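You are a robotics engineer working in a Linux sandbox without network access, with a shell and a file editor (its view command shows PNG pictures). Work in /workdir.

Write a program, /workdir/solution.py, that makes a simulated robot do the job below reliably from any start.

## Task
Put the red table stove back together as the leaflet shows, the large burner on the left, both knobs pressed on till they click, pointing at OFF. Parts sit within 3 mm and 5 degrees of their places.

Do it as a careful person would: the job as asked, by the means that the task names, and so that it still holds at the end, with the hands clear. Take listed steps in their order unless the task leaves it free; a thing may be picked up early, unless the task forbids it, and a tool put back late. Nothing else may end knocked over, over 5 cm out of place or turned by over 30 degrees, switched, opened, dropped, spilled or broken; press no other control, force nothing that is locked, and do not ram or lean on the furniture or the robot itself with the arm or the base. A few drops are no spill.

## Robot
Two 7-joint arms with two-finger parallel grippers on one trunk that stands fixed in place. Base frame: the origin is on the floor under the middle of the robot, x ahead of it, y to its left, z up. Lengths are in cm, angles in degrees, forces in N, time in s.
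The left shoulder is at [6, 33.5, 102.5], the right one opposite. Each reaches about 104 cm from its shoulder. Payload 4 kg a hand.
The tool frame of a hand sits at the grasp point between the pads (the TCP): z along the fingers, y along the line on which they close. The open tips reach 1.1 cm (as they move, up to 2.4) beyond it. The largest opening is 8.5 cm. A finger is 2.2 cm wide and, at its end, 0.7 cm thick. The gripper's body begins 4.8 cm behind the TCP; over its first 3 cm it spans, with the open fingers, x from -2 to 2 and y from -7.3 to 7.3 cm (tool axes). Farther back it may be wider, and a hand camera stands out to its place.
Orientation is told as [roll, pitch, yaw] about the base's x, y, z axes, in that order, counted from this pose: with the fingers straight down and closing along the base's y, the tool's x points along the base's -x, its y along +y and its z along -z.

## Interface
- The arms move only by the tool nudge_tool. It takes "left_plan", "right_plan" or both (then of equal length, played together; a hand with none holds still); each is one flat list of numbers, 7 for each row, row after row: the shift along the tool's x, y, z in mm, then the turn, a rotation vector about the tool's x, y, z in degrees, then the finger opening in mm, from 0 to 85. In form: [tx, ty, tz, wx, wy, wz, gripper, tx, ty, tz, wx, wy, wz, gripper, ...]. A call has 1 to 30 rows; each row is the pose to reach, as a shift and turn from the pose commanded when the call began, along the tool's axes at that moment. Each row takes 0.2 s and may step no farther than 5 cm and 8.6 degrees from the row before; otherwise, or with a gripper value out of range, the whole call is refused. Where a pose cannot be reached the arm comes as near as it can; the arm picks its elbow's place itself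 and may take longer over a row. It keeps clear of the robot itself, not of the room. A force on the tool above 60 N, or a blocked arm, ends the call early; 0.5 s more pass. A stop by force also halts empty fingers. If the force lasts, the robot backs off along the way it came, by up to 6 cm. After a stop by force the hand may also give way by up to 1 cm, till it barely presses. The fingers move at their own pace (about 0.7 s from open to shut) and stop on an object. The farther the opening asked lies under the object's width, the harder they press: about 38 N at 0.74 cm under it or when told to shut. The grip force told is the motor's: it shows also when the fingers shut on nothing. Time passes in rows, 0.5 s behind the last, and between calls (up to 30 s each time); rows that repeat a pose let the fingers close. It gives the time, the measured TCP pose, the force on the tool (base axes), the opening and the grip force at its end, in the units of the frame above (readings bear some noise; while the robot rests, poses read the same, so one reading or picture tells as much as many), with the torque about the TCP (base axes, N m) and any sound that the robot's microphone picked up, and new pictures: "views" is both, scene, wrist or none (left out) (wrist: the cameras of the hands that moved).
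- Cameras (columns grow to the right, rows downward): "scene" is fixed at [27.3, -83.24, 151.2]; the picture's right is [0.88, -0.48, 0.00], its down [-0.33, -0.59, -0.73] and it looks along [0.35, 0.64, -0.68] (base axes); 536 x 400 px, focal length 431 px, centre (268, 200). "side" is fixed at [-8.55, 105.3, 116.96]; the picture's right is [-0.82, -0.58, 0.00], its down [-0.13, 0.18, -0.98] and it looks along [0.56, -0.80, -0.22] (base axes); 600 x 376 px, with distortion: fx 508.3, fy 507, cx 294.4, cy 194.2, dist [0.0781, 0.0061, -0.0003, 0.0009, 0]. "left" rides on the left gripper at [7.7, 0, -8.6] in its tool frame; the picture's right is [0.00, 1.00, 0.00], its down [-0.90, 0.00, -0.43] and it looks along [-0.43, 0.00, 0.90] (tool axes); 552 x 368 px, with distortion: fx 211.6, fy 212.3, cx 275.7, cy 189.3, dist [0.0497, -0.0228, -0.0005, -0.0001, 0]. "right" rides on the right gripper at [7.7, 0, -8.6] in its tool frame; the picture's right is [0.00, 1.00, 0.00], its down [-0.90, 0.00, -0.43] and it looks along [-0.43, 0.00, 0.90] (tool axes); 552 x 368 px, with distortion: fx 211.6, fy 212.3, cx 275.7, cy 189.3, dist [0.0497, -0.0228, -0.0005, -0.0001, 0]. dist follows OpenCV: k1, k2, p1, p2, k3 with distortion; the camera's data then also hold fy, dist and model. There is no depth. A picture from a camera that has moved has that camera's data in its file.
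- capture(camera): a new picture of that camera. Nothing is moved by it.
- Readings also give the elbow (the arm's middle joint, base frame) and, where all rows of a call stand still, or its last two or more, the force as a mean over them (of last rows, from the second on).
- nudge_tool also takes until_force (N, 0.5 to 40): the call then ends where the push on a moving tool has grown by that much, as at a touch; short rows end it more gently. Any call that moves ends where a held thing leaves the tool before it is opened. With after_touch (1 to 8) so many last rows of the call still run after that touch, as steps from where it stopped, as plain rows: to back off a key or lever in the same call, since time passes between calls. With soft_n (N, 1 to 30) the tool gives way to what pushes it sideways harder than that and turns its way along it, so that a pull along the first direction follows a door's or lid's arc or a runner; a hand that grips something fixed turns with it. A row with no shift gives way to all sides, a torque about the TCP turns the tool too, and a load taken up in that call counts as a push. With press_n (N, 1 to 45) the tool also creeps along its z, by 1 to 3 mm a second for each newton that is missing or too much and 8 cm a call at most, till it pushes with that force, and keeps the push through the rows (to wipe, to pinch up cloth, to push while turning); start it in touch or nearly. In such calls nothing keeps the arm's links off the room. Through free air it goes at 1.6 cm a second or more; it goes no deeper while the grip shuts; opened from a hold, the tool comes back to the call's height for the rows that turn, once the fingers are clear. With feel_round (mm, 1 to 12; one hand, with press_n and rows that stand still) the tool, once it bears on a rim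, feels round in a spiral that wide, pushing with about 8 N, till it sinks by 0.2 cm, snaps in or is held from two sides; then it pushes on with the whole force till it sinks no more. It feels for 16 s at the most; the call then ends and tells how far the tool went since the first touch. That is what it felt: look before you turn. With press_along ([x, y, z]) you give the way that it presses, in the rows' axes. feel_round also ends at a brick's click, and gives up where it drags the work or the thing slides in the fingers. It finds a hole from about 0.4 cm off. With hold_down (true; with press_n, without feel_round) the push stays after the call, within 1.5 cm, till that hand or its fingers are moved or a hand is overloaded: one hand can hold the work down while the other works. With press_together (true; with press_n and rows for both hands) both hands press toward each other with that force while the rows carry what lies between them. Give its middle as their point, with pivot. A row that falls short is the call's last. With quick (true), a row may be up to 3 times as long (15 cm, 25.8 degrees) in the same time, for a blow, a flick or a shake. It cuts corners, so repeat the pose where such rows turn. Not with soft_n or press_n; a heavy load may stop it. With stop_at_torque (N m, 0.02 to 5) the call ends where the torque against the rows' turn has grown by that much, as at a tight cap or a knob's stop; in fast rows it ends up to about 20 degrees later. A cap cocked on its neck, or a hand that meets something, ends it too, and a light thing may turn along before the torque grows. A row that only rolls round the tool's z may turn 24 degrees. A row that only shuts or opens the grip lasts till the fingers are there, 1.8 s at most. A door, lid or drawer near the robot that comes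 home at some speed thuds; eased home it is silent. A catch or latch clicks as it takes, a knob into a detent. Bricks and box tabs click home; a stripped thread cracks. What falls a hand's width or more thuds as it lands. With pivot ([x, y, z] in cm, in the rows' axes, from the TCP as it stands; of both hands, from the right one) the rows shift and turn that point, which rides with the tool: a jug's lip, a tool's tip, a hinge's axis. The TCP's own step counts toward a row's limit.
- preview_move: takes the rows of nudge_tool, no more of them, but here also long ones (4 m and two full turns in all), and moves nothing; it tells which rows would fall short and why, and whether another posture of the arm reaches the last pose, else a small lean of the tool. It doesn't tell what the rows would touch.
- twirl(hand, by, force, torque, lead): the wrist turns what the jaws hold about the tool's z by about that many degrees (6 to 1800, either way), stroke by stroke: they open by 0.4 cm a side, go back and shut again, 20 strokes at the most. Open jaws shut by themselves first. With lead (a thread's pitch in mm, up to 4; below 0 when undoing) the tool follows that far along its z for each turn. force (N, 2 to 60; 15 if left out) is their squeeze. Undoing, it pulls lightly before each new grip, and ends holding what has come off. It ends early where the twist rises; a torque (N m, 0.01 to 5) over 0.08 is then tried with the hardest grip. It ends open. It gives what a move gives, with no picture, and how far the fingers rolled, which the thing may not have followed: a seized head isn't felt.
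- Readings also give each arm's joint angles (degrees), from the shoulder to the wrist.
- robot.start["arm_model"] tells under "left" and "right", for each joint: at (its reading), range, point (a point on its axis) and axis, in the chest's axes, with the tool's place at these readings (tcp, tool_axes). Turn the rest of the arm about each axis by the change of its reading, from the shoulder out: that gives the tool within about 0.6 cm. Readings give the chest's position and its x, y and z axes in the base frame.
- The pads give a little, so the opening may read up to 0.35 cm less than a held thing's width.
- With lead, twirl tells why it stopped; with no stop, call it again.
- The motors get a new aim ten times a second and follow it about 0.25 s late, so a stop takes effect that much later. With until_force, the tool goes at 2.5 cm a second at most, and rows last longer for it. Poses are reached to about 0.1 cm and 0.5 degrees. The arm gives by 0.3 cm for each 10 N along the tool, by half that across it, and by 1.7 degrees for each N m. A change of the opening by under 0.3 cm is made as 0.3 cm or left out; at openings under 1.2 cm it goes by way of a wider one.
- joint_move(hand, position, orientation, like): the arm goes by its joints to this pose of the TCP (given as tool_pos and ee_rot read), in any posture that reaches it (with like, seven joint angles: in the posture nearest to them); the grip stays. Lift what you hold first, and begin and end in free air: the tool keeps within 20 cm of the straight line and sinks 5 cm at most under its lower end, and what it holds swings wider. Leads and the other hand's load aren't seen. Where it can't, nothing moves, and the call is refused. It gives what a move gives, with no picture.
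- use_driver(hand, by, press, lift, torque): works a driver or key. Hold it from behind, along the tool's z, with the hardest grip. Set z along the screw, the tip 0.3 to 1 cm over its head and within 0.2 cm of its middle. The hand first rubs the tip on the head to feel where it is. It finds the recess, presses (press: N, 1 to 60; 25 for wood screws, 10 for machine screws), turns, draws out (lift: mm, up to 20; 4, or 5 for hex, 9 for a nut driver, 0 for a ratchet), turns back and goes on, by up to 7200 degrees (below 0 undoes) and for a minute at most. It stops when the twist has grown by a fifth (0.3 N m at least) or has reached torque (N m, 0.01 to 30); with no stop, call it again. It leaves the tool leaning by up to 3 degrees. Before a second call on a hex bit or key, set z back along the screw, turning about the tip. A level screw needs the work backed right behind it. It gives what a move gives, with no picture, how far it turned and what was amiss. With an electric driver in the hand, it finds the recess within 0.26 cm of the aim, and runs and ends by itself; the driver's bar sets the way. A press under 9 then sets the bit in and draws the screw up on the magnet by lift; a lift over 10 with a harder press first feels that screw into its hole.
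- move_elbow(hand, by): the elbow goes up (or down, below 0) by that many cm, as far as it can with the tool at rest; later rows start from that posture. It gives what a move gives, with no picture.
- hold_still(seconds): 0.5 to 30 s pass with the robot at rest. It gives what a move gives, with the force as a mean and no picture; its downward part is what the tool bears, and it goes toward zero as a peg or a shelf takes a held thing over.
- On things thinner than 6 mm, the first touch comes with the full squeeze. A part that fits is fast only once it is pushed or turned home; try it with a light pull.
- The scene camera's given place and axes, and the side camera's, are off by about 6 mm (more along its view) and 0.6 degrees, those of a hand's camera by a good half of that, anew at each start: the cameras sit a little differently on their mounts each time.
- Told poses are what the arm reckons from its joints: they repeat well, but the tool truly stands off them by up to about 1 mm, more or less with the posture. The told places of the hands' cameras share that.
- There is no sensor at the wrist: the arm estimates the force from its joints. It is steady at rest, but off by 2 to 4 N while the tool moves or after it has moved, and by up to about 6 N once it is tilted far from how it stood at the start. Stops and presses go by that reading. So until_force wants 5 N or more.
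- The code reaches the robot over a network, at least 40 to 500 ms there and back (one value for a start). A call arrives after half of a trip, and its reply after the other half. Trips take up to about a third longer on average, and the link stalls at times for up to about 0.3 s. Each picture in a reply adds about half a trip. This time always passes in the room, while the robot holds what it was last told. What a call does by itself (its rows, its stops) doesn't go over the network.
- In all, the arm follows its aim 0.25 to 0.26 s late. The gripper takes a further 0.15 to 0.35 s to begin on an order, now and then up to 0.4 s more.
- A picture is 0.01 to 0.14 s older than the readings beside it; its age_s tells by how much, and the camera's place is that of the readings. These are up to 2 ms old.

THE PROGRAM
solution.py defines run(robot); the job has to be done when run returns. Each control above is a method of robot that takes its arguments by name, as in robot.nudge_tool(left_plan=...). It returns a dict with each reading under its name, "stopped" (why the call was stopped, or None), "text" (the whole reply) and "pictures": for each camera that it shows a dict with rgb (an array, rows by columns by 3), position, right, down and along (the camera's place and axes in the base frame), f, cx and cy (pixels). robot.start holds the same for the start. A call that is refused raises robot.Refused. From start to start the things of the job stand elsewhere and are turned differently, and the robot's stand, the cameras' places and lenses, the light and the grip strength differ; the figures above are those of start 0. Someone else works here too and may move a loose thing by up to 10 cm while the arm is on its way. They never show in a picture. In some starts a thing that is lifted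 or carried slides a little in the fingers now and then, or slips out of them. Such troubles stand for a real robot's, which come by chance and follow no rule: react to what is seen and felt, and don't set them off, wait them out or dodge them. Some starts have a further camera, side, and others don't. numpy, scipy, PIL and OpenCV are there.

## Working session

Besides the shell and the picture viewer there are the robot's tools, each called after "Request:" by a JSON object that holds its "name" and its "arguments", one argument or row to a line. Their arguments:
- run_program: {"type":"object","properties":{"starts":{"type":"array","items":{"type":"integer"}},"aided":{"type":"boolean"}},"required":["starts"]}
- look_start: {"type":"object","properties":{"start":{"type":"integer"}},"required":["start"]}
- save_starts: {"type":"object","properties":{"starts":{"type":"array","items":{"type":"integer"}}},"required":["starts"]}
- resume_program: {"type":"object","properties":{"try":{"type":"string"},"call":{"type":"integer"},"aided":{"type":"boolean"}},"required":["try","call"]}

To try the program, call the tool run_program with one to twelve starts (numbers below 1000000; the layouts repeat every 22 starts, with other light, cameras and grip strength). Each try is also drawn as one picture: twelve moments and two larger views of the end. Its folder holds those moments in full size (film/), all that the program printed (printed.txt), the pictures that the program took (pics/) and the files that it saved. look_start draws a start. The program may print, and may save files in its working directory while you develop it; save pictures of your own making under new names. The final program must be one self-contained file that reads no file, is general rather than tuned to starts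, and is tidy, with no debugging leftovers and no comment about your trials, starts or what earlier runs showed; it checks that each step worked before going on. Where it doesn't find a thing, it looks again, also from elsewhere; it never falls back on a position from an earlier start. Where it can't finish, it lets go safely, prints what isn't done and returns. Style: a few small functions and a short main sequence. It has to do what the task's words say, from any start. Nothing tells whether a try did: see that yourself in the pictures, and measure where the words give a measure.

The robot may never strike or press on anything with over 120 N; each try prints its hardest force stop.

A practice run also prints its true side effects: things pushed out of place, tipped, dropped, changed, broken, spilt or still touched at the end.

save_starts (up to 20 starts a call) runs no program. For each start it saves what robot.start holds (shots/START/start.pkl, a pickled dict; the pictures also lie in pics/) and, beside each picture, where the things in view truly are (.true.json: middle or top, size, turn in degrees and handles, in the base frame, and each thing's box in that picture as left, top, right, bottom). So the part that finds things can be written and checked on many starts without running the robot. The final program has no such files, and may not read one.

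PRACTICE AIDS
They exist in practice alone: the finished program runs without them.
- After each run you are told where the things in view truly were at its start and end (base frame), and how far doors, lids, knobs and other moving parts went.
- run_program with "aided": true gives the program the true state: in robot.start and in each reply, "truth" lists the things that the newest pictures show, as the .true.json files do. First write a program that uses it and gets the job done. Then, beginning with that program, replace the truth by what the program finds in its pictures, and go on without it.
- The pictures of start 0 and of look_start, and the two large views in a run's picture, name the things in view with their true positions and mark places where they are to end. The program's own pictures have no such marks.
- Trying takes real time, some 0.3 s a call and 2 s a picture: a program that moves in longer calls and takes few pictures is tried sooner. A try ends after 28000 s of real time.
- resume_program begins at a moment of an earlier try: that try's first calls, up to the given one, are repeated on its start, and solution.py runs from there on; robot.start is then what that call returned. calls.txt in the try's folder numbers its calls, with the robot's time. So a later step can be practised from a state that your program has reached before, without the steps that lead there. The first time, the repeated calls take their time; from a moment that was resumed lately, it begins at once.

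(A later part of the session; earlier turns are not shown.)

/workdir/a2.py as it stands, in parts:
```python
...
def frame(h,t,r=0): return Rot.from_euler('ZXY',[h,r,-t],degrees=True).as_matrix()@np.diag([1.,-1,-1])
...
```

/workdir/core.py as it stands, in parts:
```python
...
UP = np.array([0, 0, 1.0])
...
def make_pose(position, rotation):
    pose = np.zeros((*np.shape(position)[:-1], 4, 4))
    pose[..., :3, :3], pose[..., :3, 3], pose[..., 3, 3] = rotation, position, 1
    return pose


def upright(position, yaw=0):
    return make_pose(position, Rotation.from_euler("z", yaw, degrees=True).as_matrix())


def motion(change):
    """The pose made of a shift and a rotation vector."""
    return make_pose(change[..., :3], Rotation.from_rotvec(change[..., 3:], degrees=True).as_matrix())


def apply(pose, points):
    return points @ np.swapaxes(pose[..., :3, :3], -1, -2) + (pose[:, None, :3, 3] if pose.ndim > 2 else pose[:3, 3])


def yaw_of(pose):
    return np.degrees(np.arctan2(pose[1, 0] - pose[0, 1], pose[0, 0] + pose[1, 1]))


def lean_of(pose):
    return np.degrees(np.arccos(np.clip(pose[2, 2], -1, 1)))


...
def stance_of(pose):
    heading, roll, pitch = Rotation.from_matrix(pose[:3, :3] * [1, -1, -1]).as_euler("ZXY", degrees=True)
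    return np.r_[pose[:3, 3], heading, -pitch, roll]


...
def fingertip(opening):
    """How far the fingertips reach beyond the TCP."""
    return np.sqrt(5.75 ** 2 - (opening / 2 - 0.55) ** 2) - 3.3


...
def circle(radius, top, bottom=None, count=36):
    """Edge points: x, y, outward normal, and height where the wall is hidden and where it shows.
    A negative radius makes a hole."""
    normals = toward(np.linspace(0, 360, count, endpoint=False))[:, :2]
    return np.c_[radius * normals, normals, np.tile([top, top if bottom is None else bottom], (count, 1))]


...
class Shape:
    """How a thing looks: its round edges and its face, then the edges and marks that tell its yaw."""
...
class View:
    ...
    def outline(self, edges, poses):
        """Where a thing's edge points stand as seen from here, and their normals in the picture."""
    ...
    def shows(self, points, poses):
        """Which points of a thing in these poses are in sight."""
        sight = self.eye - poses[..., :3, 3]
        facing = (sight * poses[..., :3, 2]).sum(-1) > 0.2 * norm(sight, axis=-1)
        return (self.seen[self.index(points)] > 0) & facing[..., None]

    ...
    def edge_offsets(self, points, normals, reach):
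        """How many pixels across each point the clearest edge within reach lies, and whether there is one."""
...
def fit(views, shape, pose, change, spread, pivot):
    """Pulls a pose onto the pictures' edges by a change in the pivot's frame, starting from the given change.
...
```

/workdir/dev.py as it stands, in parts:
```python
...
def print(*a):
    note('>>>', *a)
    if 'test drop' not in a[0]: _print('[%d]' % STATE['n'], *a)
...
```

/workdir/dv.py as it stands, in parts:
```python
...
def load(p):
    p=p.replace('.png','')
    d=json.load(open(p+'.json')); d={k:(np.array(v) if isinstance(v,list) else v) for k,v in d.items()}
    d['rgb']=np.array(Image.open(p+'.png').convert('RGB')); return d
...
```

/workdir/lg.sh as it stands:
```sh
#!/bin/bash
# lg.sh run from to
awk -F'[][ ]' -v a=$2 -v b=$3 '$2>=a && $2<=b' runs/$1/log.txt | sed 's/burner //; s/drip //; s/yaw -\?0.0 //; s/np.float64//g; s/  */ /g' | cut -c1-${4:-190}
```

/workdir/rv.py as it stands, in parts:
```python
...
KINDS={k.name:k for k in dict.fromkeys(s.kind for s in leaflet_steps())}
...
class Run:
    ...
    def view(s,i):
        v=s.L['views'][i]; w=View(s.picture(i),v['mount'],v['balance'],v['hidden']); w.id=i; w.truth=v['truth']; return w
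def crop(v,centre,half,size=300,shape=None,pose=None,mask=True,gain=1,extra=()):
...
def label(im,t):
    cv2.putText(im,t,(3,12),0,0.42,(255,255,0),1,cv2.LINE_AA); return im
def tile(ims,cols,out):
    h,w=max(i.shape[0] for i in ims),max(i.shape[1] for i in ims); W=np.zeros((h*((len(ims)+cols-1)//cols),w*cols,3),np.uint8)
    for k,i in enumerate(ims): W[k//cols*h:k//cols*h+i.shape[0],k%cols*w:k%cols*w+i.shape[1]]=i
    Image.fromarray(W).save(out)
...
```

```bash
cd /workdir; ./lg.sh 019_start301 0 200 175 | grep -v "fit is_home" | head -110
```

```text
[7 24s] fit find_stove large seat v4 sc 0.77 sh 1.00 col 0.9 mv [ 0.34 -0.81 0. ] 
[7 24s] fit find_stove small seat v4 sc 0.70 sh 1.00 col 0.9 mv [ 0.37 -0.24 0. ] 
[17 46s] calib left [ 0.18 0.38 -0.68 -0.11 -0.05 0.06] [73.95 -4.99 80.02] 0.19 [0.73 0.73 0.79]
[28 73s] calib right [ 0.37 -0.27 0.95 0.2 -0.12 -0.16] [73.83 -5.08 80.01] -0.13 [1.02 0.96 1.02]
[46 108s] survey 40.3s ((19.5), (-17.5), (23.5)) 14 []
[46 108s] PLAN large ring cost 2 left tilt 15 h 0->-30 roll 18 2.9s
[49 145s] fit aim_at large seat v23 sc 0.77 sh 1.00 col 0.9 mv [0.15 0.12 0. ] 
[49 145s] aim [0.15 0.12 0. ]
[51 149s] fit measure_part large ring v24 sc 0.68 sh 1.00 col 1.0 mv [-0.09 -0. 0. ] err [-0.05 0.05 0.01] lean 0.0/0 
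[57 160s] fit in_hand large ring v25 sc 0.56 sh 0.92 col 0.9 mv [-0.86 -0.22 -0.45] err [-0. -0.21 0.15] lean 4.5/6 
[59 168s] fit in_hand large ring v26 sc 0.58 sh 0.94 col 0.9 mv [-0.81 0.25 -0.53] err [-0.15 -0.15 0.11] lean 1.2/2 
[61 171s] fit in_hand large ring v27 sc 0.51 sh 0.87 col 0.9 mv [-0.81 0.25 -0.53] err [-0.17 -0.09 0.04] lean 0.2/3 
[63 175s] fit in_hand large ring v28 sc 0.65 sh 0.94 col 0.9 mv [-0.89 0.41 1. ] err [-0.07 -0.11 0.03] lean 13.1/15 
[65 178s] fit in_hand large ring v29 sc 0.61 sh 0.94 col 0.9 mv [-0.92 0.34 -0.21] err [-0.16 -0.14 0.2 ] lean 2.2/5 
[67 181s] fit in_hand large ring v30 sc 0.52 sh 0.86 col 0.9 mv [-0.94 0.33 -0.28] err [-0.14 -0.18 0.14] lean 0.9/2 
[70 187s] fit in_hand large ring v31 sc 0.46 sh 0.86 col 0.9 mv [-0.95 0.41 0.19] err [-0.09 -0.16 0.09] lean 3.9/5 
[72 190s] fit in_hand large ring v32 sc 0.49 sh 0.86 col 0.9 mv [-0.94 0.2 -0.84] err [-0.13 -0.14 0.21] lean 5.2/6 
[74 193s] fit in_hand large ring v33 sc 0.48 sh 0.84 col 0.9 mv [-0.86 0.25 -0.89] err [-0.22 -0.2 0.12] lean 1.6/2 
[77 199s] fit in_hand large ring v34 sc 0.68 sh 0.98 col 0.9 mv [-0.97 0.4 1.07] err [-0.07 -0.08 0.08] lean 15.8/18 
[78 202s] >>> large ring: it did not go in; looking again
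[80 212s] text {'until_force': 7} ['stopped in row 9 (left hand): the force on the tool changed by as much as was asked; the comman']
[80 212s] follow set_down {'until_force': 7} off [-0. -0.08 0.45 0.1 -0.11 -0.02] F [0.7, -0.5, 0.8] w 0.36
[90 228s] fit ways_to_lie large ring v35 sc 0.73 sh 1.00 col 1.0 mv [0.01 0.01 0.01] err [0.05 0.11 0.03] lean 0.9/0 
[90 228s] fit ways_to_lie large ring v35 sc 0.72 sh 1.00 col 1.0 mv [ 0. -0.01 0. ] err [0.05 0.09 0.01] lean 0.0/0 
[90 228s] PLAN large ring cost 6 left tilt 15 h 44->-30 roll 18 3.4s
[92 254s] fit aim_at large seat v38 sc 0.77 sh 0.99 col 0.9 mv [0.15 0.13 0. ] 
[92 254s] aim [0. 0.01 0. ]
[94 258s] fit measure_part large ring v39 sc 0.65 sh 0.93 col 1.0 mv [-0.02 -0.08 0. ] err [0.03 0.02 0.01] lean 0.0/0 
[100 270s] fit in_hand large ring v40 sc 0.71 sh 0.92 col 0.9 mv [ 0.16 0.14 -0.11] err [-0.01 0.02 -0.1 ] lean 1.2/0 
[102 278s] fit in_hand large ring v41 sc 0.58 sh 0.93 col 0.9 mv [ 0.13 -0.07 -0.04] err [-0.07 0.07 -0.02] lean 1.6/0 
[104 280s] fit in_hand large ring v42 sc 0.58 sh 0.92 col 0.9 mv [ 0.2 -0.11 -0.09] err [-0.01 -0. -0.02] lean 0.6/1 
[106 284s] fit in_hand large ring v43 sc 0.52 sh 0.77 col 0.9 mv [ 0.18 -0.08 0.02] err [ 0.01 -0. -0.06] lean 0.9/2 
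[112 294s] PLAN small ring cost 1 right tilt 15 h 0->15 roll 18 4.7s
[115 307s] fit aim_at small seat v46 sc 0.83 sh 1.00 col 0.9 mv [0.1 0.03 0. ] 
[115 307s] aim [0.1 0.03 0. ]
[117 312s] fit measure_part small ring v47 sc 0.70 sh 1.00 col 1.0 mv [-0.01 -0.09 0. ] err [-0.07 -0.06 0.01] lean 0.0/0 
[122 321s] fit in_hand small ring v48 sc 0.72 sh 0.94 col 0.9 mv [ 0.03 -0.01 -0.09] err [-0.12 -0.09 -0.09] lean 1.3/0 
[124 328s] fit in_hand small ring v49 sc 0.66 sh 0.94 col 0.9 mv [ 0.04 0.01 -0.03] err [-0.06 -0.04 -0.06] lean 2.6/1 
[126 331s] fit in_hand small ring v50 sc 0.66 sh 0.89 col 0.9 mv [ 0.08 0.01 -0.06] err [-0.06 -0.13 0.02] lean 1.5/2 
[131 340s] fit in_hand small ring v51 sc 0.64 sh 0.89 col 0.9 mv [-0.34 -0.05 1.41] err [-0.03 -0.17 0.03] lean 15.1/16 
[133 344s] fit in_hand small ring v52 sc 0.68 sh 0.97 col 0.9 mv [-0.56 -0.37 -0.48] err [ 0.06 -0.15 0.11] lean 5.6/6 
[136 348s] fit in_hand small ring v53 sc 0.65 sh 0.93 col 0.9 mv [-0.58 -0.33 -0.54] err [ 0.05 -0.25 0.13] lean 0.2/2 
[139 354s] fit in_hand small ring v54 sc 0.51 sh 0.88 col 0.9 mv [-0.58 -0.3 -0.41] err [ 0.1 -0.25 0.06] lean 1.9/3 
[141 358s] fit in_hand small ring v55 sc 0.67 sh 0.95 col 0.9 mv [-0.53 -0.37 -0.88] err [ 0.09 -0.27 0.17] lean 3.1/3 
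[145 364s] fit in_hand small ring v56 sc 0.65 sh 0.95 col 0.9 mv [-0.54 -0.33 -0.85] err [ 0.05 -0.28 0.11] lean 0.5/2 
[149 371s] fit in_hand small ring v57 sc 0.62 sh 0.89 col 0.9 mv [-0.73 -0.32 0.84] err [ 0.01 -0.19 0.08] lean 17.1/19 
[150 375s] >>> small ring: it did not go in; looking again
[153 387s] text {'until_force': 7} ['stopped in row 7 (right hand): the force on the tool changed by as much as was asked; the comma']
[153 387s] follow set_down {'until_force': 7} off [-0. -0.16 0.4 -0.06 0.59 0.17] F [-1.8, -0.7, 0.5] w 0.41
[163 402s] fit ways_to_lie small ring v58 sc 0.74 sh 1.00 col 1.0 mv [-0.02 -0.01 0.05] err [-0.1 0.01 0.02] lean 1.5/0 
[163 402s] fit ways_to_lie small ring v58 sc 0.72 sh 1.00 col 1.0 mv [ 0. -0. 0.] err [-0.1 0.03 0.01] lean 0.0/0 
[163 402s] PLAN small ring cost 1 right tilt 15 h -13->15 roll 18 4.6s
[165 434s] fit aim_at small seat v61 sc 0.80 sh 1.00 col 0.9 mv [0.09 0.01 0. ] 
[165 434s] aim [-0.02 -0.02 0. ]
[167 438s] fit measure_part small ring v62 sc 0.69 sh 1.00 col 1.0 mv [-0.01 -0.01 0. ] err [-0.12 0.02 0.01] lean 0.0/0 
[169 443s] text {'hand': 'right', 'by': 20} ['ELBOW']
[173 449s] fit in_hand small ring v63 sc 0.73 sh 0.95 col 0.9 mv [-0.45 -0.08 -0.5 ] err [-0.04 -0.14 -0.02] lean 5.6/5 
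[176 460s] fit in_hand small ring v64 sc 0.70 sh 0.97 col 0.9 mv [-0.38 -0.23 -0.51] err [ 0.06 -0.21 0.01] lean 0.7/1 
[178 462s] fit in_hand small ring v65 sc 0.66 sh 0.95 col 0.9 mv [-0.4 -0.25 -0.53] err [-0.01 -0.16 0.06] lean 0.5/2 
[180 467s] fit in_hand small ring v66 sc 0.57 sh 0.95 col 0.9 mv [-0.44 -0.22 -0.3 ] err [-0.01 -0.23 0.12] lean 2.5/2 
[182 470s] fit in_hand small ring v67 sc 0.70 sh 0.97 col 0.9 mv [-0.35 -0.25 -0.64] err [ 0.02 -0.2 0.08] lean 0.9/1 
[184 473s] fit in_hand small ring v68 sc 0.66 sh 0.94 col 0.9 mv [-0.37 -0.23 -0.59] err [-0.04 -0.18 0.04] lean 0.4/2 
[187 479s] fit in_hand small ring v69 sc 0.51 sh 0.84 col 0.9 mv [-0.4 -0.19 -0.29] err [ 0.07 -0.16 0.1 ] lean 3.0/4 
[189 482s] fit in_hand small ring v70 sc 0.69 sh 0.97 col 0.9 mv [-0.39 -0.26 -0.66] err [-0.02 -0.2 0.08] lean 0.5/2 
[191 485s] fit in_hand small ring v71 sc 0.65 sh 0.95 col 0.9 mv [-0.37 -0.25 -0.65] err [ 0.01 -0.19 0.05] lean 0.4/2 
[193 489s] fit in_hand small ring v72 sc 0.65 sh 0.91 col 0.9 mv [-0.54 -0.18 0.75] err [ 0.05 -0.2 0.02] lean 14.2/15 
[194 492s] follow insert {} off [-0.14 0.27 -0.26 0.1 -0.35 -0.16] F [-1.2, -0.6, -4.1] w 0.41
[194 492s] >>> small ring: it did not go in; looking again
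[197 505s] text {'until_force': 7} ['stopped in row 7 (right hand): the force on the tool changed by as much as was asked; the comma']
[197 505s] follow set_down {'until_force': 7} off [-0.03 -0.16 0.36 0.32 0.09 0.03] F [-1.8, -0.5, 1.5] w 0.41
```

```bash
cd /workdir && ./lg.sh 019_start302 0 48 220;  ./lg.sh 019_start302 165 196 175
```

```text
[7 24s] fit find_stove large seat v4 sc 0.81 sh 1.00 col 0.9 mv [-0.06 0.06 0. ] 
[7 24s] fit find_stove small seat v4 sc 0.76 sh 0.97 col 0.9 mv [-0.05 -0.1 0. ] 
[11 34s] text {'hand': 'left', 'by': 20} ['ELBOW']
[16 46s] text {'hand': 'left', 'by': 20} ['ELBOW']
[19 50s] calib left [-0.07 0.02 0.25 -0.12 -0.24 0.02] [73.86 4.91 80.01] 0.02 [0.94 0.91 0.93]
[30 77s] calib right [ 0.32 0.09 0.07 0.09 0.23 -0.26] [74. 4.98 80. ] -0.03 [1.38 1.41 1.52]
[48 114s] survey 36.0s ((20.5), (-16.0), (25.5)) 14 []
[48 114s] PLAN large ring cost 1 left tilt 15 h 0->-15 roll 18 4.1s
[166 391s] fit is_home large crown v61 sc 0.46 sh 0.88 col 0.6 mv [0.02 0.01 0. ] err [-0.14 -0.05 0.06] lean 0.0/0 
[166 391s] PLAN small crown cost 1 right tilt 15 h 45->30 roll 0 2.4s
[169 402s] fit aim_at small cup v63 sc 0.59 sh 0.96 col 1.0 mv [ 0.04 -0.02 0. ] err [ 0.03 -0.04 0. ] lean 0.0/0 
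[169 402s] aim [ 0.04 -0.02 0. ]
[171 406s] fit measure_part small crown v64 sc 0.37 sh 1.00 col 0.2 mv [ 0.01 -0.01 0. ] err [ 0.02 -0.02 0.05] lean 0.0/0 NONE
[171 406s] >>> small crown: it is not where it was; looking again
[178 420s] fit ways_to_lie small crown v65 sc 0.56 sh 1.00 col 1.0 mv [-0.02 -0.01 0.02] err [-0.08 -0.08 -0.03] lean 1.7/0 
[178 420s] fit ways_to_lie small crown v65 sc 0.55 sh 1.00 col 1.0 mv [-0.06 0.02 0. ] err [-0.12 -0.07 0.05] lean 0.0/0 
[178 420s] fit ways_to_lie rim v65 sc 0.32 sh 0.78 col 1.0 mv [ 0.09 -0.04 0.01] 
[178 420s] fit ways_to_lie rim v65 sc 0.31 sh 0.73 col 1.0 mv [ 0.05 -0.22 0. ] 
[178 420s] PLAN small crown cost 1 right tilt 15 h 45->30 roll 0 2.0s
[181 457s] fit aim_at small cup v68 sc 0.57 sh 0.94 col 1.0 mv [0.04 0. 0. ] err [ 0.03 -0.02 0. ] lean 0.0/0 
[181 457s] aim [0. 0.02 0. ]
[183 462s] fit measure_part small crown v69 sc 0.38 sh 1.00 col 0.2 mv [0.14 0.06 0. ] err [ 0.02 -0.01 0.05] lean 0.0/0 NONE
[183 462s] >>> small crown: it is not where it was; looking again
[190 475s] fit ways_to_lie small crown v70 sc 0.54 sh 0.99 col 1.0 mv [ 0.02 0.04 -0.02] err [-0.11 -0.06 0. ] lean 0.0/0 
[190 475s] fit ways_to_lie small crown v70 sc 0.54 sh 0.99 col 1.0 mv [-0.01 -0. 0. ] err [-0.12 -0.06 0.05] lean 0.0/0 
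[190 475s] fit ways_to_lie rim v70 sc 0.31 sh 0.77 col 1.0 mv [0.02 0.01 0.08] 
[190 475s] fit ways_to_lie rim v70 sc 0.27 sh 0.71 col 1.0 mv [ 0.16 -0.17 0. ] 
[190 475s] PLAN small crown cost 1 right tilt 15 h 44->30 roll 0 1.9s
[193 513s] fit aim_at small cup v73 sc 0.59 sh 0.96 col 1.0 mv [0.05 0.01 0. ] err [ 0.04 -0.01 0. ] lean 0.0/0 
[193 513s] aim [0.01 0.01 0. ]
[195 517s] fit measure_part small crown v74 sc 0.37 sh 1.00 col 0.2 mv [0.14 0.05 0. ] err [ 0.02 -0.02 0.05] lean 0.0/0 NONE
[195 517s] >>> small crown: it is not where it was; looking again
```

```bash
cd /workdir && python3 rv.py 019_start302 tmp/a.png 64 65 66 67 61 62 63 60 && cat > rp3.py <<'EOF'
"""free in-hand ring fits vs truth, errors in the tool frame. rp3.py runs"""
from rp import *
import time
def cases(runs,word='ring'):
    for rn in runs.split(','):
        R=Run(rn); first=None
        for f in R.L['fits']:
            if f['who'] in('pick_up','measure_part'): first=None
            if f['who']!='in_hand' or word not in f['name']: continue
            v=R.L['views'][f['views'][0]]; side=R.L['calls'][v['call']-1][1]['camera']; rd=[c[2] for c in R.L['calls'][:v['call']] if side+'_tool_pos' in c[2]][-1]
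            hand=make_pose(rd[side+'_tool_pos'],Rotation.from_euler('xyz',rd[side+'_ee_rot'],degrees=True).as_matrix()*[-1,1,-1])
            new=first is None
            if first is None: first=inv(hand)@f['guess']
            yield rn,R,f,hand,first,new,rd[side+'_gripper_width'],rd[side+'_grip_force']
if __name__=='__main__':
  for rn,R,f,hand,first,new,w,gf in cases(sys.argv[1]):
    v=R.view(f['views'][0]); k=KINDS[f['name']]; t=[t for t in v.truth if k.name in t['name']][0]
    pose,share,ch=fit([v],k.shape,f['pose'],np.zeros(6),np.array([3,3,3,30,30,0.]),f['pose'])
    st=stance_of(hand); H=upright(0*UP,st[3])[:3,:3]*[1,np.sign(st[5]),1]
    e0=(apply(f['pose'],.6*UP)-t['centre'])@H; e1=(apply(pose,.6*UP)-t['centre'])@H; sl=(t['centre']-apply(hand@first,.6*UP))@H
    if new: print('--',rn,k.name,'tilt %.0f roll %.0f F %.0f'%(st[4],st[5],gf))
    print('  v%d w %.2f true shift'%(v.id,w),sl,'tilt',t['tilt'],'| logged',e0,'%.0f'%lean_of(f['pose']),'free',e1,'%.0f %.2f'%(lean_of(pose),share))
EOF
python3 rp3.py 019_start301,019_start302,$(ls runs | grep ^016 | tr '\n' ',' | sed 's/,$//') | cut -c1-150
```

```text
-- 019_start301 large drip ring tilt 15 roll 18 F 24
  v25 w 0.36 true shift [-0.84  0.03 -0.6 ] tilt 6 | logged [-0.   -0.21  0.15] 4 free [-0.01  0.05 -0.14] 4 0.98
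  v26 w 0.41 true shift [-0.77  0.07 -0.64] tilt 2 | logged [-0.06 -0.21  0.11] 1 free [-0.05  0.   -0.08] 0 0.96
  v27 w 0.41 true shift [-0.71  0.02 -0.57] tilt 3 | logged [-0.1  -0.16  0.04] 0 free [-0.11  0.   -0.11] 1 0.88
  v28 w 0.41 true shift [-0.95 -0.06  0.96] tilt 15 | logged [-0.01 -0.13  0.03] 13 free [-0.01 -0.06 -0.01] 13 0.94
  v29 w 0.36 true shift [-0.88  0.07 -0.41] tilt 5 | logged [-0.07 -0.2   0.2 ] 2 free [-0.06 -0.1   0.14] 3 0.92
  v30 w 0.36 true shift [-0.94  0.07 -0.42] tilt 2 | logged [-0.03 -0.23  0.14] 1 free [-0.04 -0.17  0.06] 2 0.86
  v31 w 0.36 true shift [-1.02  0.05  0.1 ] tilt 5 | logged [ 0.   -0.19  0.09] 4 free [ 0.01  0.04 -0.13] 5 0.82
  v32 w 0.41 true shift [-0.84 -0.04 -1.06] tilt 6 | logged [-0.04 -0.18  0.21] 5 free [-0.05 -0.04  0.02] 4 0.85
  v33 w 0.41 true shift [-0.76  0.15 -1.  ] tilt 2 | logged [-0.09 -0.29  0.12] 2 free [-0.1 -0.2 -0. ] 3 0.92
  v34 w 0.41 true shift [-1.   -0.13  0.97] tilt 18 | logged [-0.02 -0.11  0.08] 16 free [-0.03 -0.02  0.01] 16 0.96
-- 019_start301 large drip ring tilt 15 roll 18 F 25
  v40 w 0.36 true shift [ 0.2  -0.02 -0.01] tilt 0 | logged [ 0.    0.02 -0.1 ] 1 free [ 0.01 -0.   -0.07] 1 0.92
  v41 w 0.36 true shift [ 0.24 -0.02 -0.01] tilt 0 | logged [-0.1   0.02 -0.02] 2 free [-0.1   0.03 -0.09] 2 0.93
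  v42 w 0.36 true shift [ 0.22  0.01 -0.07] tilt 1 | logged [-0.01 -0.01 -0.02] 1 free [-0.04 -0.07 -0.04] 1 0.82
  v43 w 0.36 true shift [0.17 0.02 0.07] tilt 2 | logged [ 0.01  0.   -0.06] 1 free [ 0.    0.13 -0.24] 2 0.75
-- 019_start301 small drip ring tilt 15 roll 18 F 27
  v48 w 0.56 true shift [0.15 0.09 0.  ] tilt 0 | logged [-0.12 -0.09 -0.09] 1 free [-0.13 -0.07 -0.11] 1 0.94
  v49 w 0.56 true shift [0.1  0.01 0.03] tilt 1 | logged [-0.07 -0.02 -0.06] 3 free [-0.08 -0.01 -0.09] 3 0.92
  v50 w 0.56 true shift [ 0.15  0.11 -0.08] tilt 2 | logged [-0.09 -0.11  0.02] 2 free [-0.08 -0.14  0.05] 2 0.91
  v51 w 0.56 true shift [-0.27  0.04  1.37] tilt 16 | logged [-0.07 -0.15  0.03] 15 free [-0.08 -0.13  0.  ] 16 0.87
  v52 w 0.41 true shift [-0.65  0.   -0.59] tilt 6 | logged [ 0.02 -0.16  0.11] 6 free [-0.   -0.09  0.03] 6 0.97
  v53 w 0.41 true shift [-0.62  0.14 -0.67] tilt 2 | logged [-0.02 -0.25  0.13] 0 free [-0.02 -0.2   0.08] 0 0.92
  v54 w 0.36 true shift [-0.66  0.18 -0.46] tilt 3 | logged [ 0.03 -0.27  0.06] 2 free [-0.   -0.15 -0.06] 3 0.88
  v55 w 0.41 true shift [-0.62  0.16 -1.04] tilt 3 | logged [ 0.02 -0.29  0.17] 3 free [-0.01 -0.16  0.04] 3 0.95
  v56 w 0.41 true shift [-0.57  0.19 -0.95] tilt 2 | logged [-0.03 -0.28  0.11] 0 free [-0.03 -0.22  0.07] 1 0.92
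  v57 w 0.41 true shift [-0.74 -0.02  0.74] tilt 19 | logged [-0.04 -0.19  0.08] 17 free [-0.06 -0.07 -0.02] 18 0.89
-- 019_start301 small drip ring tilt 15 roll 18 F 25
  v63 w 0.41 true shift [-0.41  0.02 -0.49] tilt 5 | logged [-0.01 -0.15 -0.02] 6 free [-0.04 -0.07 -0.1 ] 6 0.92
  v64 w 0.41 true shift [-0.43  0.15 -0.51] tilt 1 | logged [ 0.01 -0.22  0.01] 1 free [ 0.   -0.16 -0.03] 0 0.95
  v65 w 0.41 true shift [-0.4   0.07 -0.59] tilt 2 | logged [-0.05 -0.15  0.06] 1 free [-0.05 -0.14  0.06] 1 0.95
  v66 w 0.41 true shift [-0.41  0.16 -0.42] tilt 2 | logged [-0.07 -0.22  0.12] 3 free [-0.07 -0.17  0.07] 3 0.95
  v67 w 0.41 true shift [-0.37  0.11 -0.71] tilt 1 | logged [-0.03 -0.19  0.08] 1 free [-0.04 -0.14  0.04] 1 0.95
  v68 w 0.41 true shift [-0.34  0.09 -0.63] tilt 2 | logged [-0.08 -0.16  0.04] 0 free [-0.09 -0.12  0.02] 0 0.92
  v69 w 0.41 true shift [-0.47  0.13 -0.39] tilt 4 | logged [ 0.02 -0.17  0.1 ] 3 free [ 0.01 -0.1   0.04] 3 0.81
  v70 w 0.41 true shift [-0.38  0.12 -0.73] tilt 2 | logged [-0.07 -0.19  0.08] 0 free [-0.09 -0.11  0.01] 0 0.95
  v71 w 0.41 true shift [-0.39  0.12 -0.69] tilt 2 | logged [-0.04 -0.19  0.05] 0 free [-0.05 -0.13  0.01] 0 0.95
  v72 w 0.41 true shift [-0.57  0.1   0.72] tilt 15 | logged [-0.   -0.21  0.02] 14 free [-0.02 -0.09 -0.08] 15 0.89
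-- 019_start301 small drip ring tilt 15 roll 18 F 26
  v78 w 0.41 true shift [-0.29 -0.02 -0.37] tilt 4 | logged [ 0.01 -0.09 -0.07] 4 free [-0.01 -0.08 -0.09] 5 0.92
  v79 w 0.41 true shift [-0.22  0.   -0.39] tilt 1 | logged [-0.09 -0.07 -0.06] 1 free [-0.09 -0.09 -0.04] 1 0.95
  v80 w 0.41 true shift [-0.22  0.05 -0.46] tilt 1 | logged [-0.07 -0.11  0.03] 1 free [-0.06 -0.14  0.06] 0 0.89
  v81 w 0.41 true shift [-0.25  0.05 -0.41] tilt 2 | logged [-0.05 -0.09  0.13] 2 free [-0.05 -0.09  0.11] 2 0.94
-- 019_start302 large drip ring tilt 15 roll 18 F 41
  v25 w 0.53 true shift [0.13 0.12 0.03] tilt 1 | logged [-0.02 -0.12 -0.06] 1 free [-0.02 -0.11 -0.07] 2 0.95
  v26 w 0.53 true shift [0.15 0.13 0.1 ] tilt 1 | logged [-0.06 -0.14 -0.14] 1 free [-0.06 -0.15 -0.14] 1 0.97
  v27 w 0.53 true shift [0.15 0.11 0.02] tilt 2 | logged [-0.08 -0.11 -0.06] 0 free [-0.08 -0.07 -0.1 ] 0 0.97
  v28 w 0.53 true shift [0.11 0.13 0.09] tilt 2 | logged [-0.05 -0.12 -0.05] 2 free [-0.05 -0.07 -0.17] 2 0.84
-- 019_start302 small drip ring tilt 15 roll -18 F 40
  v33 w 0.45 true shift [-0.28 -0.11 -0.63] tilt 7 | logged [ 0.   -0.05 -0.09] 7 free [-0.02  0.01 -0.19] 8 0.89
  v34 w 0.45 true shift [-0.42 -0.04 -0.72] tilt 2 | logged [ 0.05 -0.06 -0.13] 2 free [ 0.06 -0.09 -0.1 ] 2 0.95
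  v35 w 0.45 true shift [-0.48 -0.   -0.76] tilt 3 | logged [ 0.09 -0.08 -0.1 ] 0 free [ 0.09 -0.11 -0.07] 0 0.93
  v36 w 0.45 true shift [-0.43 -0.   -0.58] tilt 3 | logged [ 0.04 -0.05 -0.03] 3 free [ 0.04  0.02 -0.14] 3 0.87
-- 016_start18 large drip ring tilt 20 roll 18 F 30
  v25 w 0.36 true shift [-0.21  0.08 -0.  ] tilt 0 | logged [-0.07 -0.1  -0.04] 2 free [-0.07 -0.06 -0.08] 2 0.95
  v26 w 0.36 true shift [ 0.08  0.03 -0.27] tilt 3 | logged [ 0.   -0.07 -0.15] 4 free [-0.02 -0.17 -0.06] 5 0.85
  v27 w 0.36 true shift [ 0.07  0.09 -0.27] tilt 1 | logged [-0.02 -0.11 -0.11] 1 free [-0.02 -0.12 -0.13] 1 0.88
  v28 w 0.36 true shift [ 0.05  0.1  -0.21] tilt 2 | logged [ 0.03 -0.11 -0.02] 2 free [ 0.02 -0.02 -0.21] 3 0.74
-- 016_start18 small drip ring tilt 15 roll 18 F 31
  v33 w 0.49 true shift [0.25 0.05 0.11] tilt 1 | logged [ 0.01 -0.06 -0.18] 1 free [ 0.04 -0.16 -0.06] 0 0.94
  v34 w 0.49 true shift [ 0.23 -0.    0.22] tilt 2 | logged [-0.02 -0.02 -0.24] 1 free [ 0.02 -0.16 -0.06] 2 0.94
  v35 w 0.49 true shift [ 0.21 -0.05  0.19] tilt 2 | logged [ 0.01  0.01 -0.21] 0 free [ 0.05 -0.13 -0.03] 2 0.91
  v36 w 0.49 true shift [0.28 0.05 0.2 ] tilt 2 | logged [-0.02 -0.09 -0.02] 2 free [-0.02 -0.17  0.04] 3 0.91
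-- 016_start2 large drip ring tilt 15 roll 18 F 23
  v25 w 0.53 true shift [-0.2  -0.14 -0.56] tilt 5 | logged [-0.01  0.02 -0.14] 6 free [-0.03  0.06 -0.21] 4 0.92
  v26 w 0.48 true shift [-0.5  -0.14 -1.32] tilt 7 | logged [-0.09 -0.08 -0.07] 6 free [-0.1  -0.01 -0.14] 6 0.90
  v27 w 0.48 true shift [-0.55  0.03 -1.43] tilt 2 | logged [-0.01 -0.12 -0.19] 2 free [-0.02 -0.18 -0.17] 3 0.85
  v28 w 0.48 true shift [-0.55  0.   -1.39] tilt 4 | logged [-0.09 -0.07 -0.04] 2 free [-0.08  0.04 -0.13] 2 0.81
  v29 w 0.48 true shift [-0.62  0.01 -1.35] tilt 3 | logged [ 0.   -0.08 -0.08] 0 free [ 0.   -0.1  -0.06] 0 0.88
  v30 w 0.44 true shift [-0.57  0.02 -1.16] tilt 3 | logged [ 0.03 -0.08 -0.33] 3 free [ 0.03 -0.03 -0.42] 4 0.77
-- 016_start2 small drip ring tilt 15 roll 18 F 22
  v35 w 0.44 true shift [0.15 0.02 0.07] tilt 2 | logged [ 0.17 -0.01 -0.1 ] 0 free [ 0.18 -0.04 -0.07] 0 0.94
  v36 w 0.44 true shift [0.19 0.07 0.11] tilt 1 | logged [ 0.15 -0.08 -0.12] 1 free [ 0.16 -0.14 -0.04] 1 0.94
  v37 w 0.44 true shift [0.19 0.1  0.16] tilt 2 | logged [ 0.15 -0.15 -0.17] 1 free [ 0.15 -0.21 -0.11] 1 0.94
  v38 w 0.44 true shift [0.16 0.06 0.08] tilt 1 | logged [ 0.14 -0.1   0.01] 2 free [ 0.14 -0.1  -0.01] 2 0.89
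-- 016_start5 large drip ring tilt 15 roll 18 F 30
  v25 w 0.44 true shift [-0.41 -0.11 -0.63] tilt 6 | logged [ 0.03 -0.05 -0.13] 6 free [ 0.02 -0.01 -0.22] 5 0.93
  v26 w 0.44 true shift [-0.53 -0.01 -0.99] tilt 4 | logged [-0.01 -0.14 -0.07] 3 free [-0.02 -0.08 -0.14] 2 0.89
  v27 w 0.44 true shift [-0.53  0.02 -0.91] tilt 2 | logged [ 0.02 -0.1  -0.1 ] 0 free [ 0.03 -0.03 -0.12] 1 0.91
  v28 w 0.40 true shift [-0.64  0.   -0.89] tilt 1 | logged [ 0.13 -0.11 -0.36] 4 free [ 0.14  0.13 -0.6 ] 4 0.81
-- 016_start5 small drip ring tilt 15 roll -18 F 30
  v33 w 0.48 true shift [ 0.12 -0.03 -0.05] tilt 0 | logged [-0.06  0.02 -0.03] 2 free [-0.07  0.03 -0.07] 2 0.95
  v34 w 0.48 true shift [ 0.11  0.01 -0.1 ] tilt 2 | logged [-0.08 -0.05 -0.09] 1 free [-0.07 -0.09 -0.05] 1 0.95
  v35 w 0.48 true shift [ 0.16 -0.02 -0.1 ] tilt 3 | logged [-0.09 -0.01 -0.09] 0 free [-0.09 -0.02 -0.09] 0 0.94
  v36 w 0.48 true shift [ 0.11 -0.01 -0.01] tilt 2 | logged [-0.04 -0.01 -0.  ] 2 free [-0.04 -0.02  0.01] 2 0.89
-- 016_start8 large drip ring tilt 30 roll 18 F 28
  v25 w 0.48 true shift [0.2  0.02 0.08] tilt 1 | logged [-0.05 -0.02 -0.06] 2 free [-0.06 -0.07  0.01] 1 0.91
  v26 w 0.48 true shift [0.19 0.02 0.12] tilt 2 | logged [-0.05 -0.01 -0.01] 2 free [-0.06 -0.05 -0.01] 2 0.91
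  v27 w 0.48 true shift [ 0.15 -0.07  0.12] tilt 2 | logged [ 0.01  0.06 -0.12] 2 free [-0.01 -0.04  0.03] 2 0.89
  v28 w 0.48 true shift [ 0.19 -0.05  0.13] tilt 1 | logged [-0.04  0.04 -0.05] 1 free [-0.08 -0.09 -0.03] 2 0.89
  v29 w 0.48 true shift [ 0.14 -0.08  0.22] tilt 1 | logged [-0.01  0.08 -0.  ] 2 free [ 0.21  0.46 -0.6 ] 5 0.82
-- 016_start8 small drip ring tilt 15 roll 18 F 29
  v34 w 0.57 true shift [0.12 0.15 0.06] tilt 1 | logged [ 0.   -0.14 -0.1 ] 1 free [-0.01 -0.14 -0.12] 1 0.92
  v35 w 0.57 true shift [0.03 0.11 0.04] tilt 1 | logged [ 0.07 -0.14 -0.11] 1 free [ 0.08 -0.23 -0.02] 1 0.94
  v36 w 0.57 true shift [0.02 0.16 0.06] tilt 2 | logged [ 0.1  -0.2  -0.15] 0 free [ 0.11 -0.24 -0.11] 0 0.89
  v37 w 0.57 true shift [0.02 0.14 0.12] tilt 2 | logged [ 0.07 -0.17 -0.04] 2 free [ 0.08 -0.16 -0.06] 2 0.86
```

View /workdir/tmp/a.png

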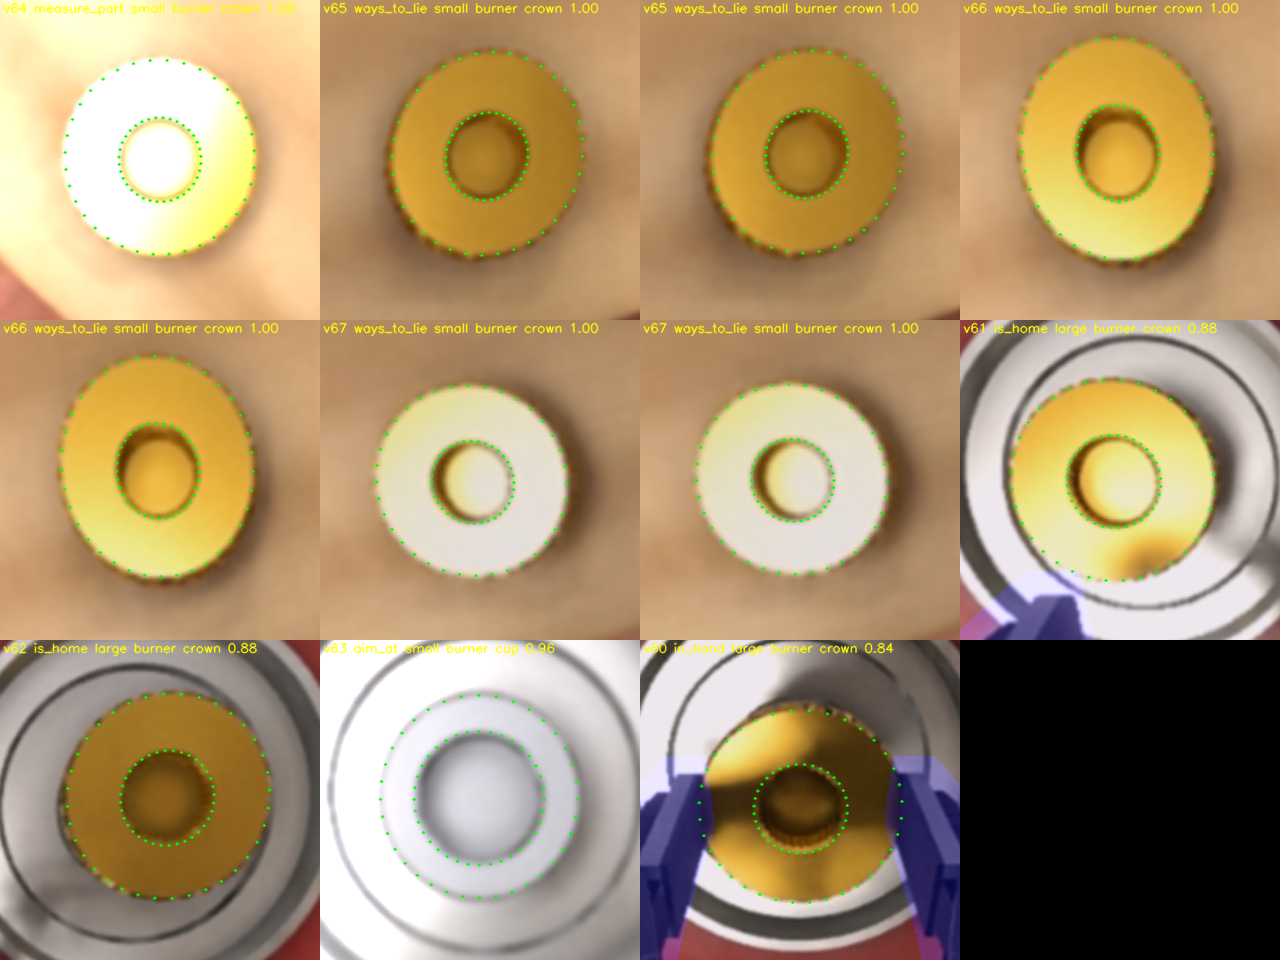

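```bash
cd /workdir && cat > rp4.py <<'EOF'
"""ring model check: centre fixed at the truth, tilt fitted; radial edge profile"""
from rp3 import *
runs='019_start301,019_start302,016_start18,016_start2,016_start5,016_start8'
D=[]
for rn,R,f,hand,first,new,w,gf in cases(runs):
    v=R.view(f['views'][0]); k=KINDS[f['name']]; t=[t for t in v.truth if k.name in t['name']][0]
    mid=make_pose(np.array(t['centre'],float),f['pose'][:3,:3]); p0=mid@upright(-.6*UP)
    pose,share,ch=fit([v],k.shape,p0,np.zeros(6),np.array([0,0,0,30,30,0.]),mid)
    D.append((rn,v,k,pose,t,hand,first,w))
pickle.dump([(rn,v,k.name,pose,t,hand,first,w) for rn,v,k,pose,t,hand,first,w in D],open('tmp/ringcases.pkl','wb'))
ims=[label(crop(v,pose[:3,3],7.2,640,k.shape,pose,mask=False),'%s v%d %.0f/%s'%(rn,v.id,lean_of(pose),t['tilt'])) for rn,v,k,pose,t,*_ in [D[i] for i in (2,19,39,57)]]
tile(ims,2,'tmp/a.png')
EOF
python3 rp4.py
```

```text
(no output)
```

View /workdir/tmp/a.png

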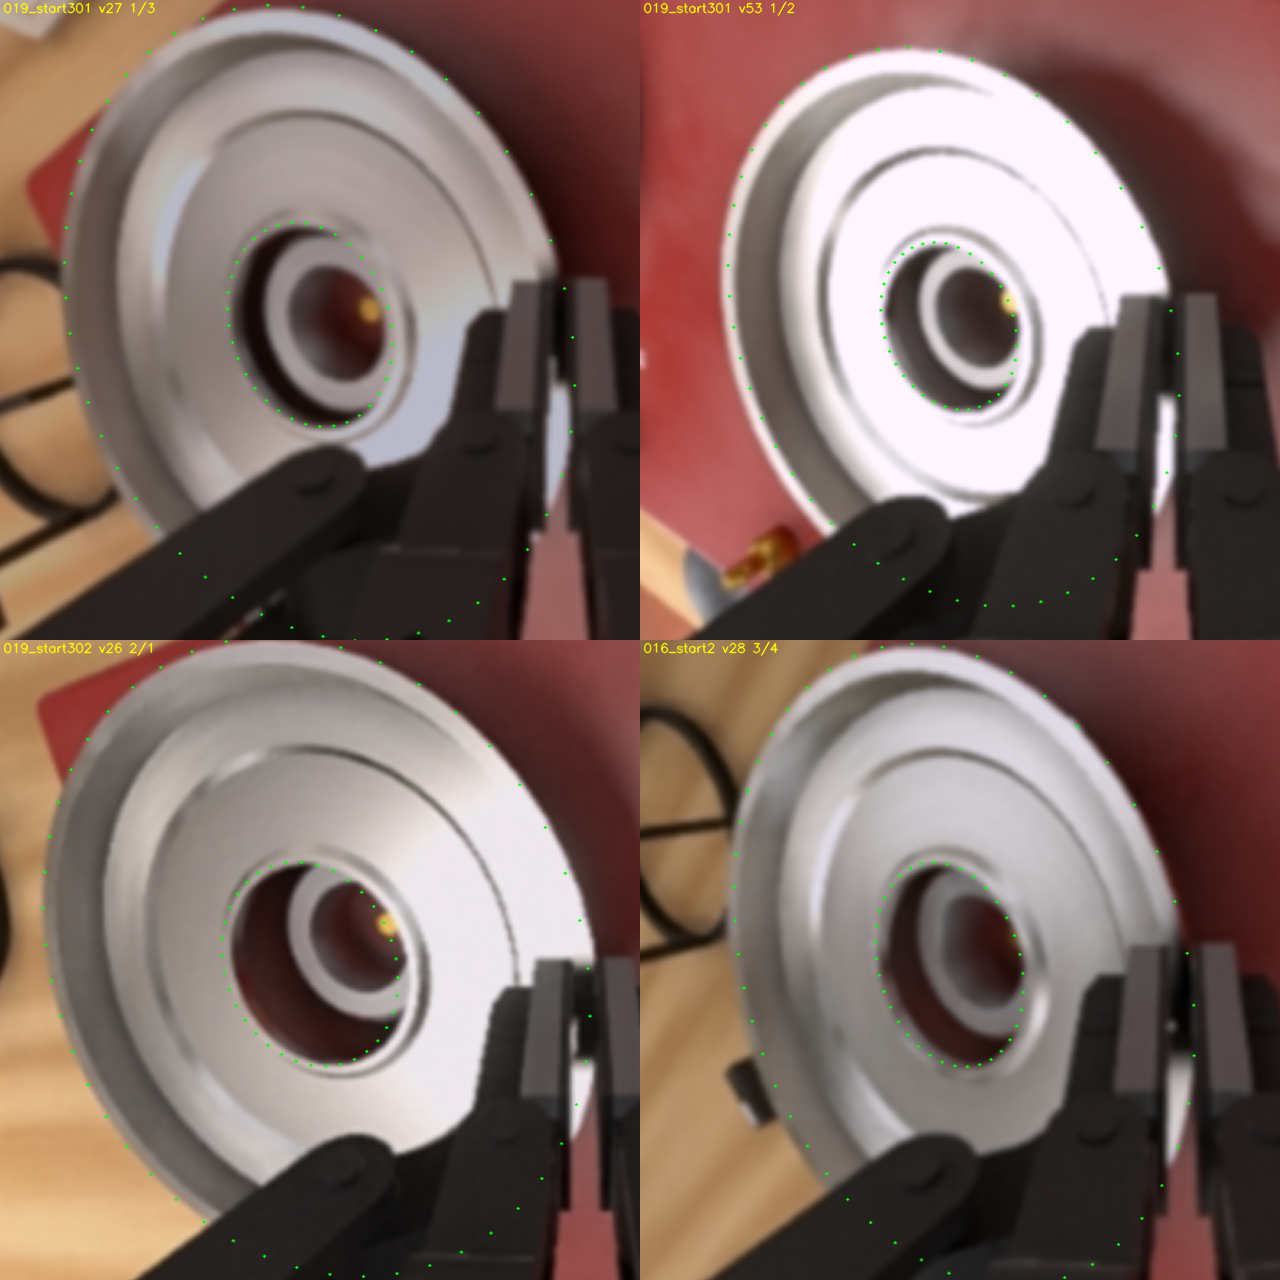

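```bash
cd /workdir && cat > rp5.py <<'EOF'
from rv import *
D=pickle.load(open('tmp/ringcases.pkl','rb'))
def shape(k,dr=0,rt=1.15,rb=1.15,dh=0,ht=.45,hb=.45):
    hole=2.27 if 'large' in k.name else 1.87
    return Shape(np.r_[circle(k.radius+dr,rt,rb,count=48),circle(-hole-dh,ht,hb)],k.shape.face)
# residuals at truth by azimuth relative to the line of sight
for ring,sl in (('rim',slice(0,48)),('hole',slice(48,None))):
    B={}
    for rn,v,name,pose,t,hand,first,w in D:
        k=KINDS[name]; e=k.shape.rims[sl]; P,N=v.outline(e,pose); off,clear=v.edge_offsets(P,N,3); seen=v.shows(P,pose)
        out=e[:,2:4]@pose[:3,:2].T; s=(v.eye-pose[:3,3])*[1,1,0]; s/=norm(s); sg=np.sign(stance_of(hand)[5])
        az=np.degrees(np.arctan2(np.cross(s,out)[:,2]*sg,out@s))
        for a,o in zip(az[seen&clear],off[seen&clear]): B.setdefault(int(np.round(a/30))%12,[]).append(o)
    print(ring,' '.join('%d:%.1f(%d)'%(b*30,np.median(B[b]),len(B[b])) for b in sorted(B)))
def trial(play=(0.1,0.05,0.15,7,3,5),roll=False,**kw):
    E=[]
    for rn,v,name,pose,t,hand,first,w in D:
        k=KINDS[name]; st=stance_of(hand); sh=shape(k,**kw)
        pinch=upright(apply(hand,np.array([0.4,0,fingertip(w)-0.4])),st[3])
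        if roll: pinch=pinch@motion(np.r_[0,0,0,st[5],0,0])
        M=inv(pinch)@pose@upright(0*UP,yaw_of(hand@first)-yaw_of(pose))@inv(hand@first)@pinch
        best=None
        for yaw in (-8,0,8):
            g=hand@first; c0=np.r_[0,0,0,Rotation.from_matrix(M[:3,:3]).as_rotvec(degrees=True)[:2],0]
            tr=np.linspace(-16,16,65); d=[norm((pinch@motion(c0+np.r_[0,0,0,0,0,y])@inv(pinch)@g)[:2,3]-pose[:2,3]) for y in tr]; c0[5]=tr[np.argmin(d)]
            p,share,ch=fit([v],sh,g,c0,np.array(play,float),pinch); break
        H=upright(0*UP,st[3])[:3,:3]*[1,np.sign(st[5]),1]
        E.append(np.r_[(apply(p,.6*UP)-t['centre'])@H,share,ch*[1,np.sign(st[5]),1,np.sign(st[5]),1,np.sign(st[5])]])
    E=np.array(E); print(play,roll,kw,'mean',E.mean(0)[:4],'sd',E.std(0)[:3],'max',np.abs(E).max(0)[:3]); return E
if __name__=='__main__':
    E=trial(); print(E.mean(0)[4:],E.std(0)[4:])
    trial(hb=.25); trial(hb=.1,dh=.03); trial(hb=.25,roll=True); trial(hb=.25,roll=True,play=(.1,.15,.3,7,3,5)); E=trial(hb=.25,roll=True,play=(.3,.3,.3,7,3,5)); print(E.mean(0)[4:],E.std(0)[4:])
EOF
python3 rp5.py
```

```text
rim 0:0.4(232) 30:0.0(316) 60:-0.2(324) 90:0.0(324) 120:0.0(325) 150:0.0(320) 180:0.0(320) 210:0.0(64) 300:1.5(4) 330:0.2(37)
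hole 0:0.8(234) 30:0.8(215) 60:0.0(142) 90:-0.8(115) 120:-1.5(169) 150:-1.0(219) 180:-0.8(241) 210:-0.5(239) 240:0.0(242) 270:1.2(242) 300:1.2(237) 330:1.2(228)
(0.1, 0.05, 0.15, 7, 3, 5) False {} mean [-0.01 -0.1  -0.    0.89] sd [0.06 0.09 0.1 ] max [0.18 0.28 0.27]
[-0.01 -0.   -0.03 -2.45  0.02  2.4 ] [0.02 0.02 0.06 4.96 1.24 3.59]
(0.1, 0.05, 0.15, 7, 3, 5) False {'hb': 0.25} mean [-0.02 -0.1   0.03  0.89] sd [0.06 0.09 0.12] max [0.17 0.28 0.35]
(0.1, 0.05, 0.15, 7, 3, 5) False {'hb': 0.1, 'dh': 0.03} mean [-0.02 -0.1   0.04  0.88] sd [0.06 0.09 0.12] max [0.17 0.28 0.48]
(0.1, 0.05, 0.15, 7, 3, 5) True {'hb': 0.25} mean [-0.01 -0.1   0.02  0.88] sd [0.06 0.08 0.1 ] max [0.17 0.26 0.36]
(0.1, 0.15, 0.3, 7, 3, 5) True {'hb': 0.25} mean [-0.01 -0.09  0.01  0.88] sd [0.06 0.07 0.1 ] max [0.17 0.24 0.37]
(0.3, 0.3, 0.3, 7, 3, 5) True {'hb': 0.25} mean [-0.02 -0.08  0.01  0.89] sd [0.06 0.07 0.1 ] max [0.17 0.24 0.42]
[-0.08 -0.01 -0.02 -2.35  0.99  1.38] [0.12 0.05 0.07 4.91 1.96 2.2 ]
```

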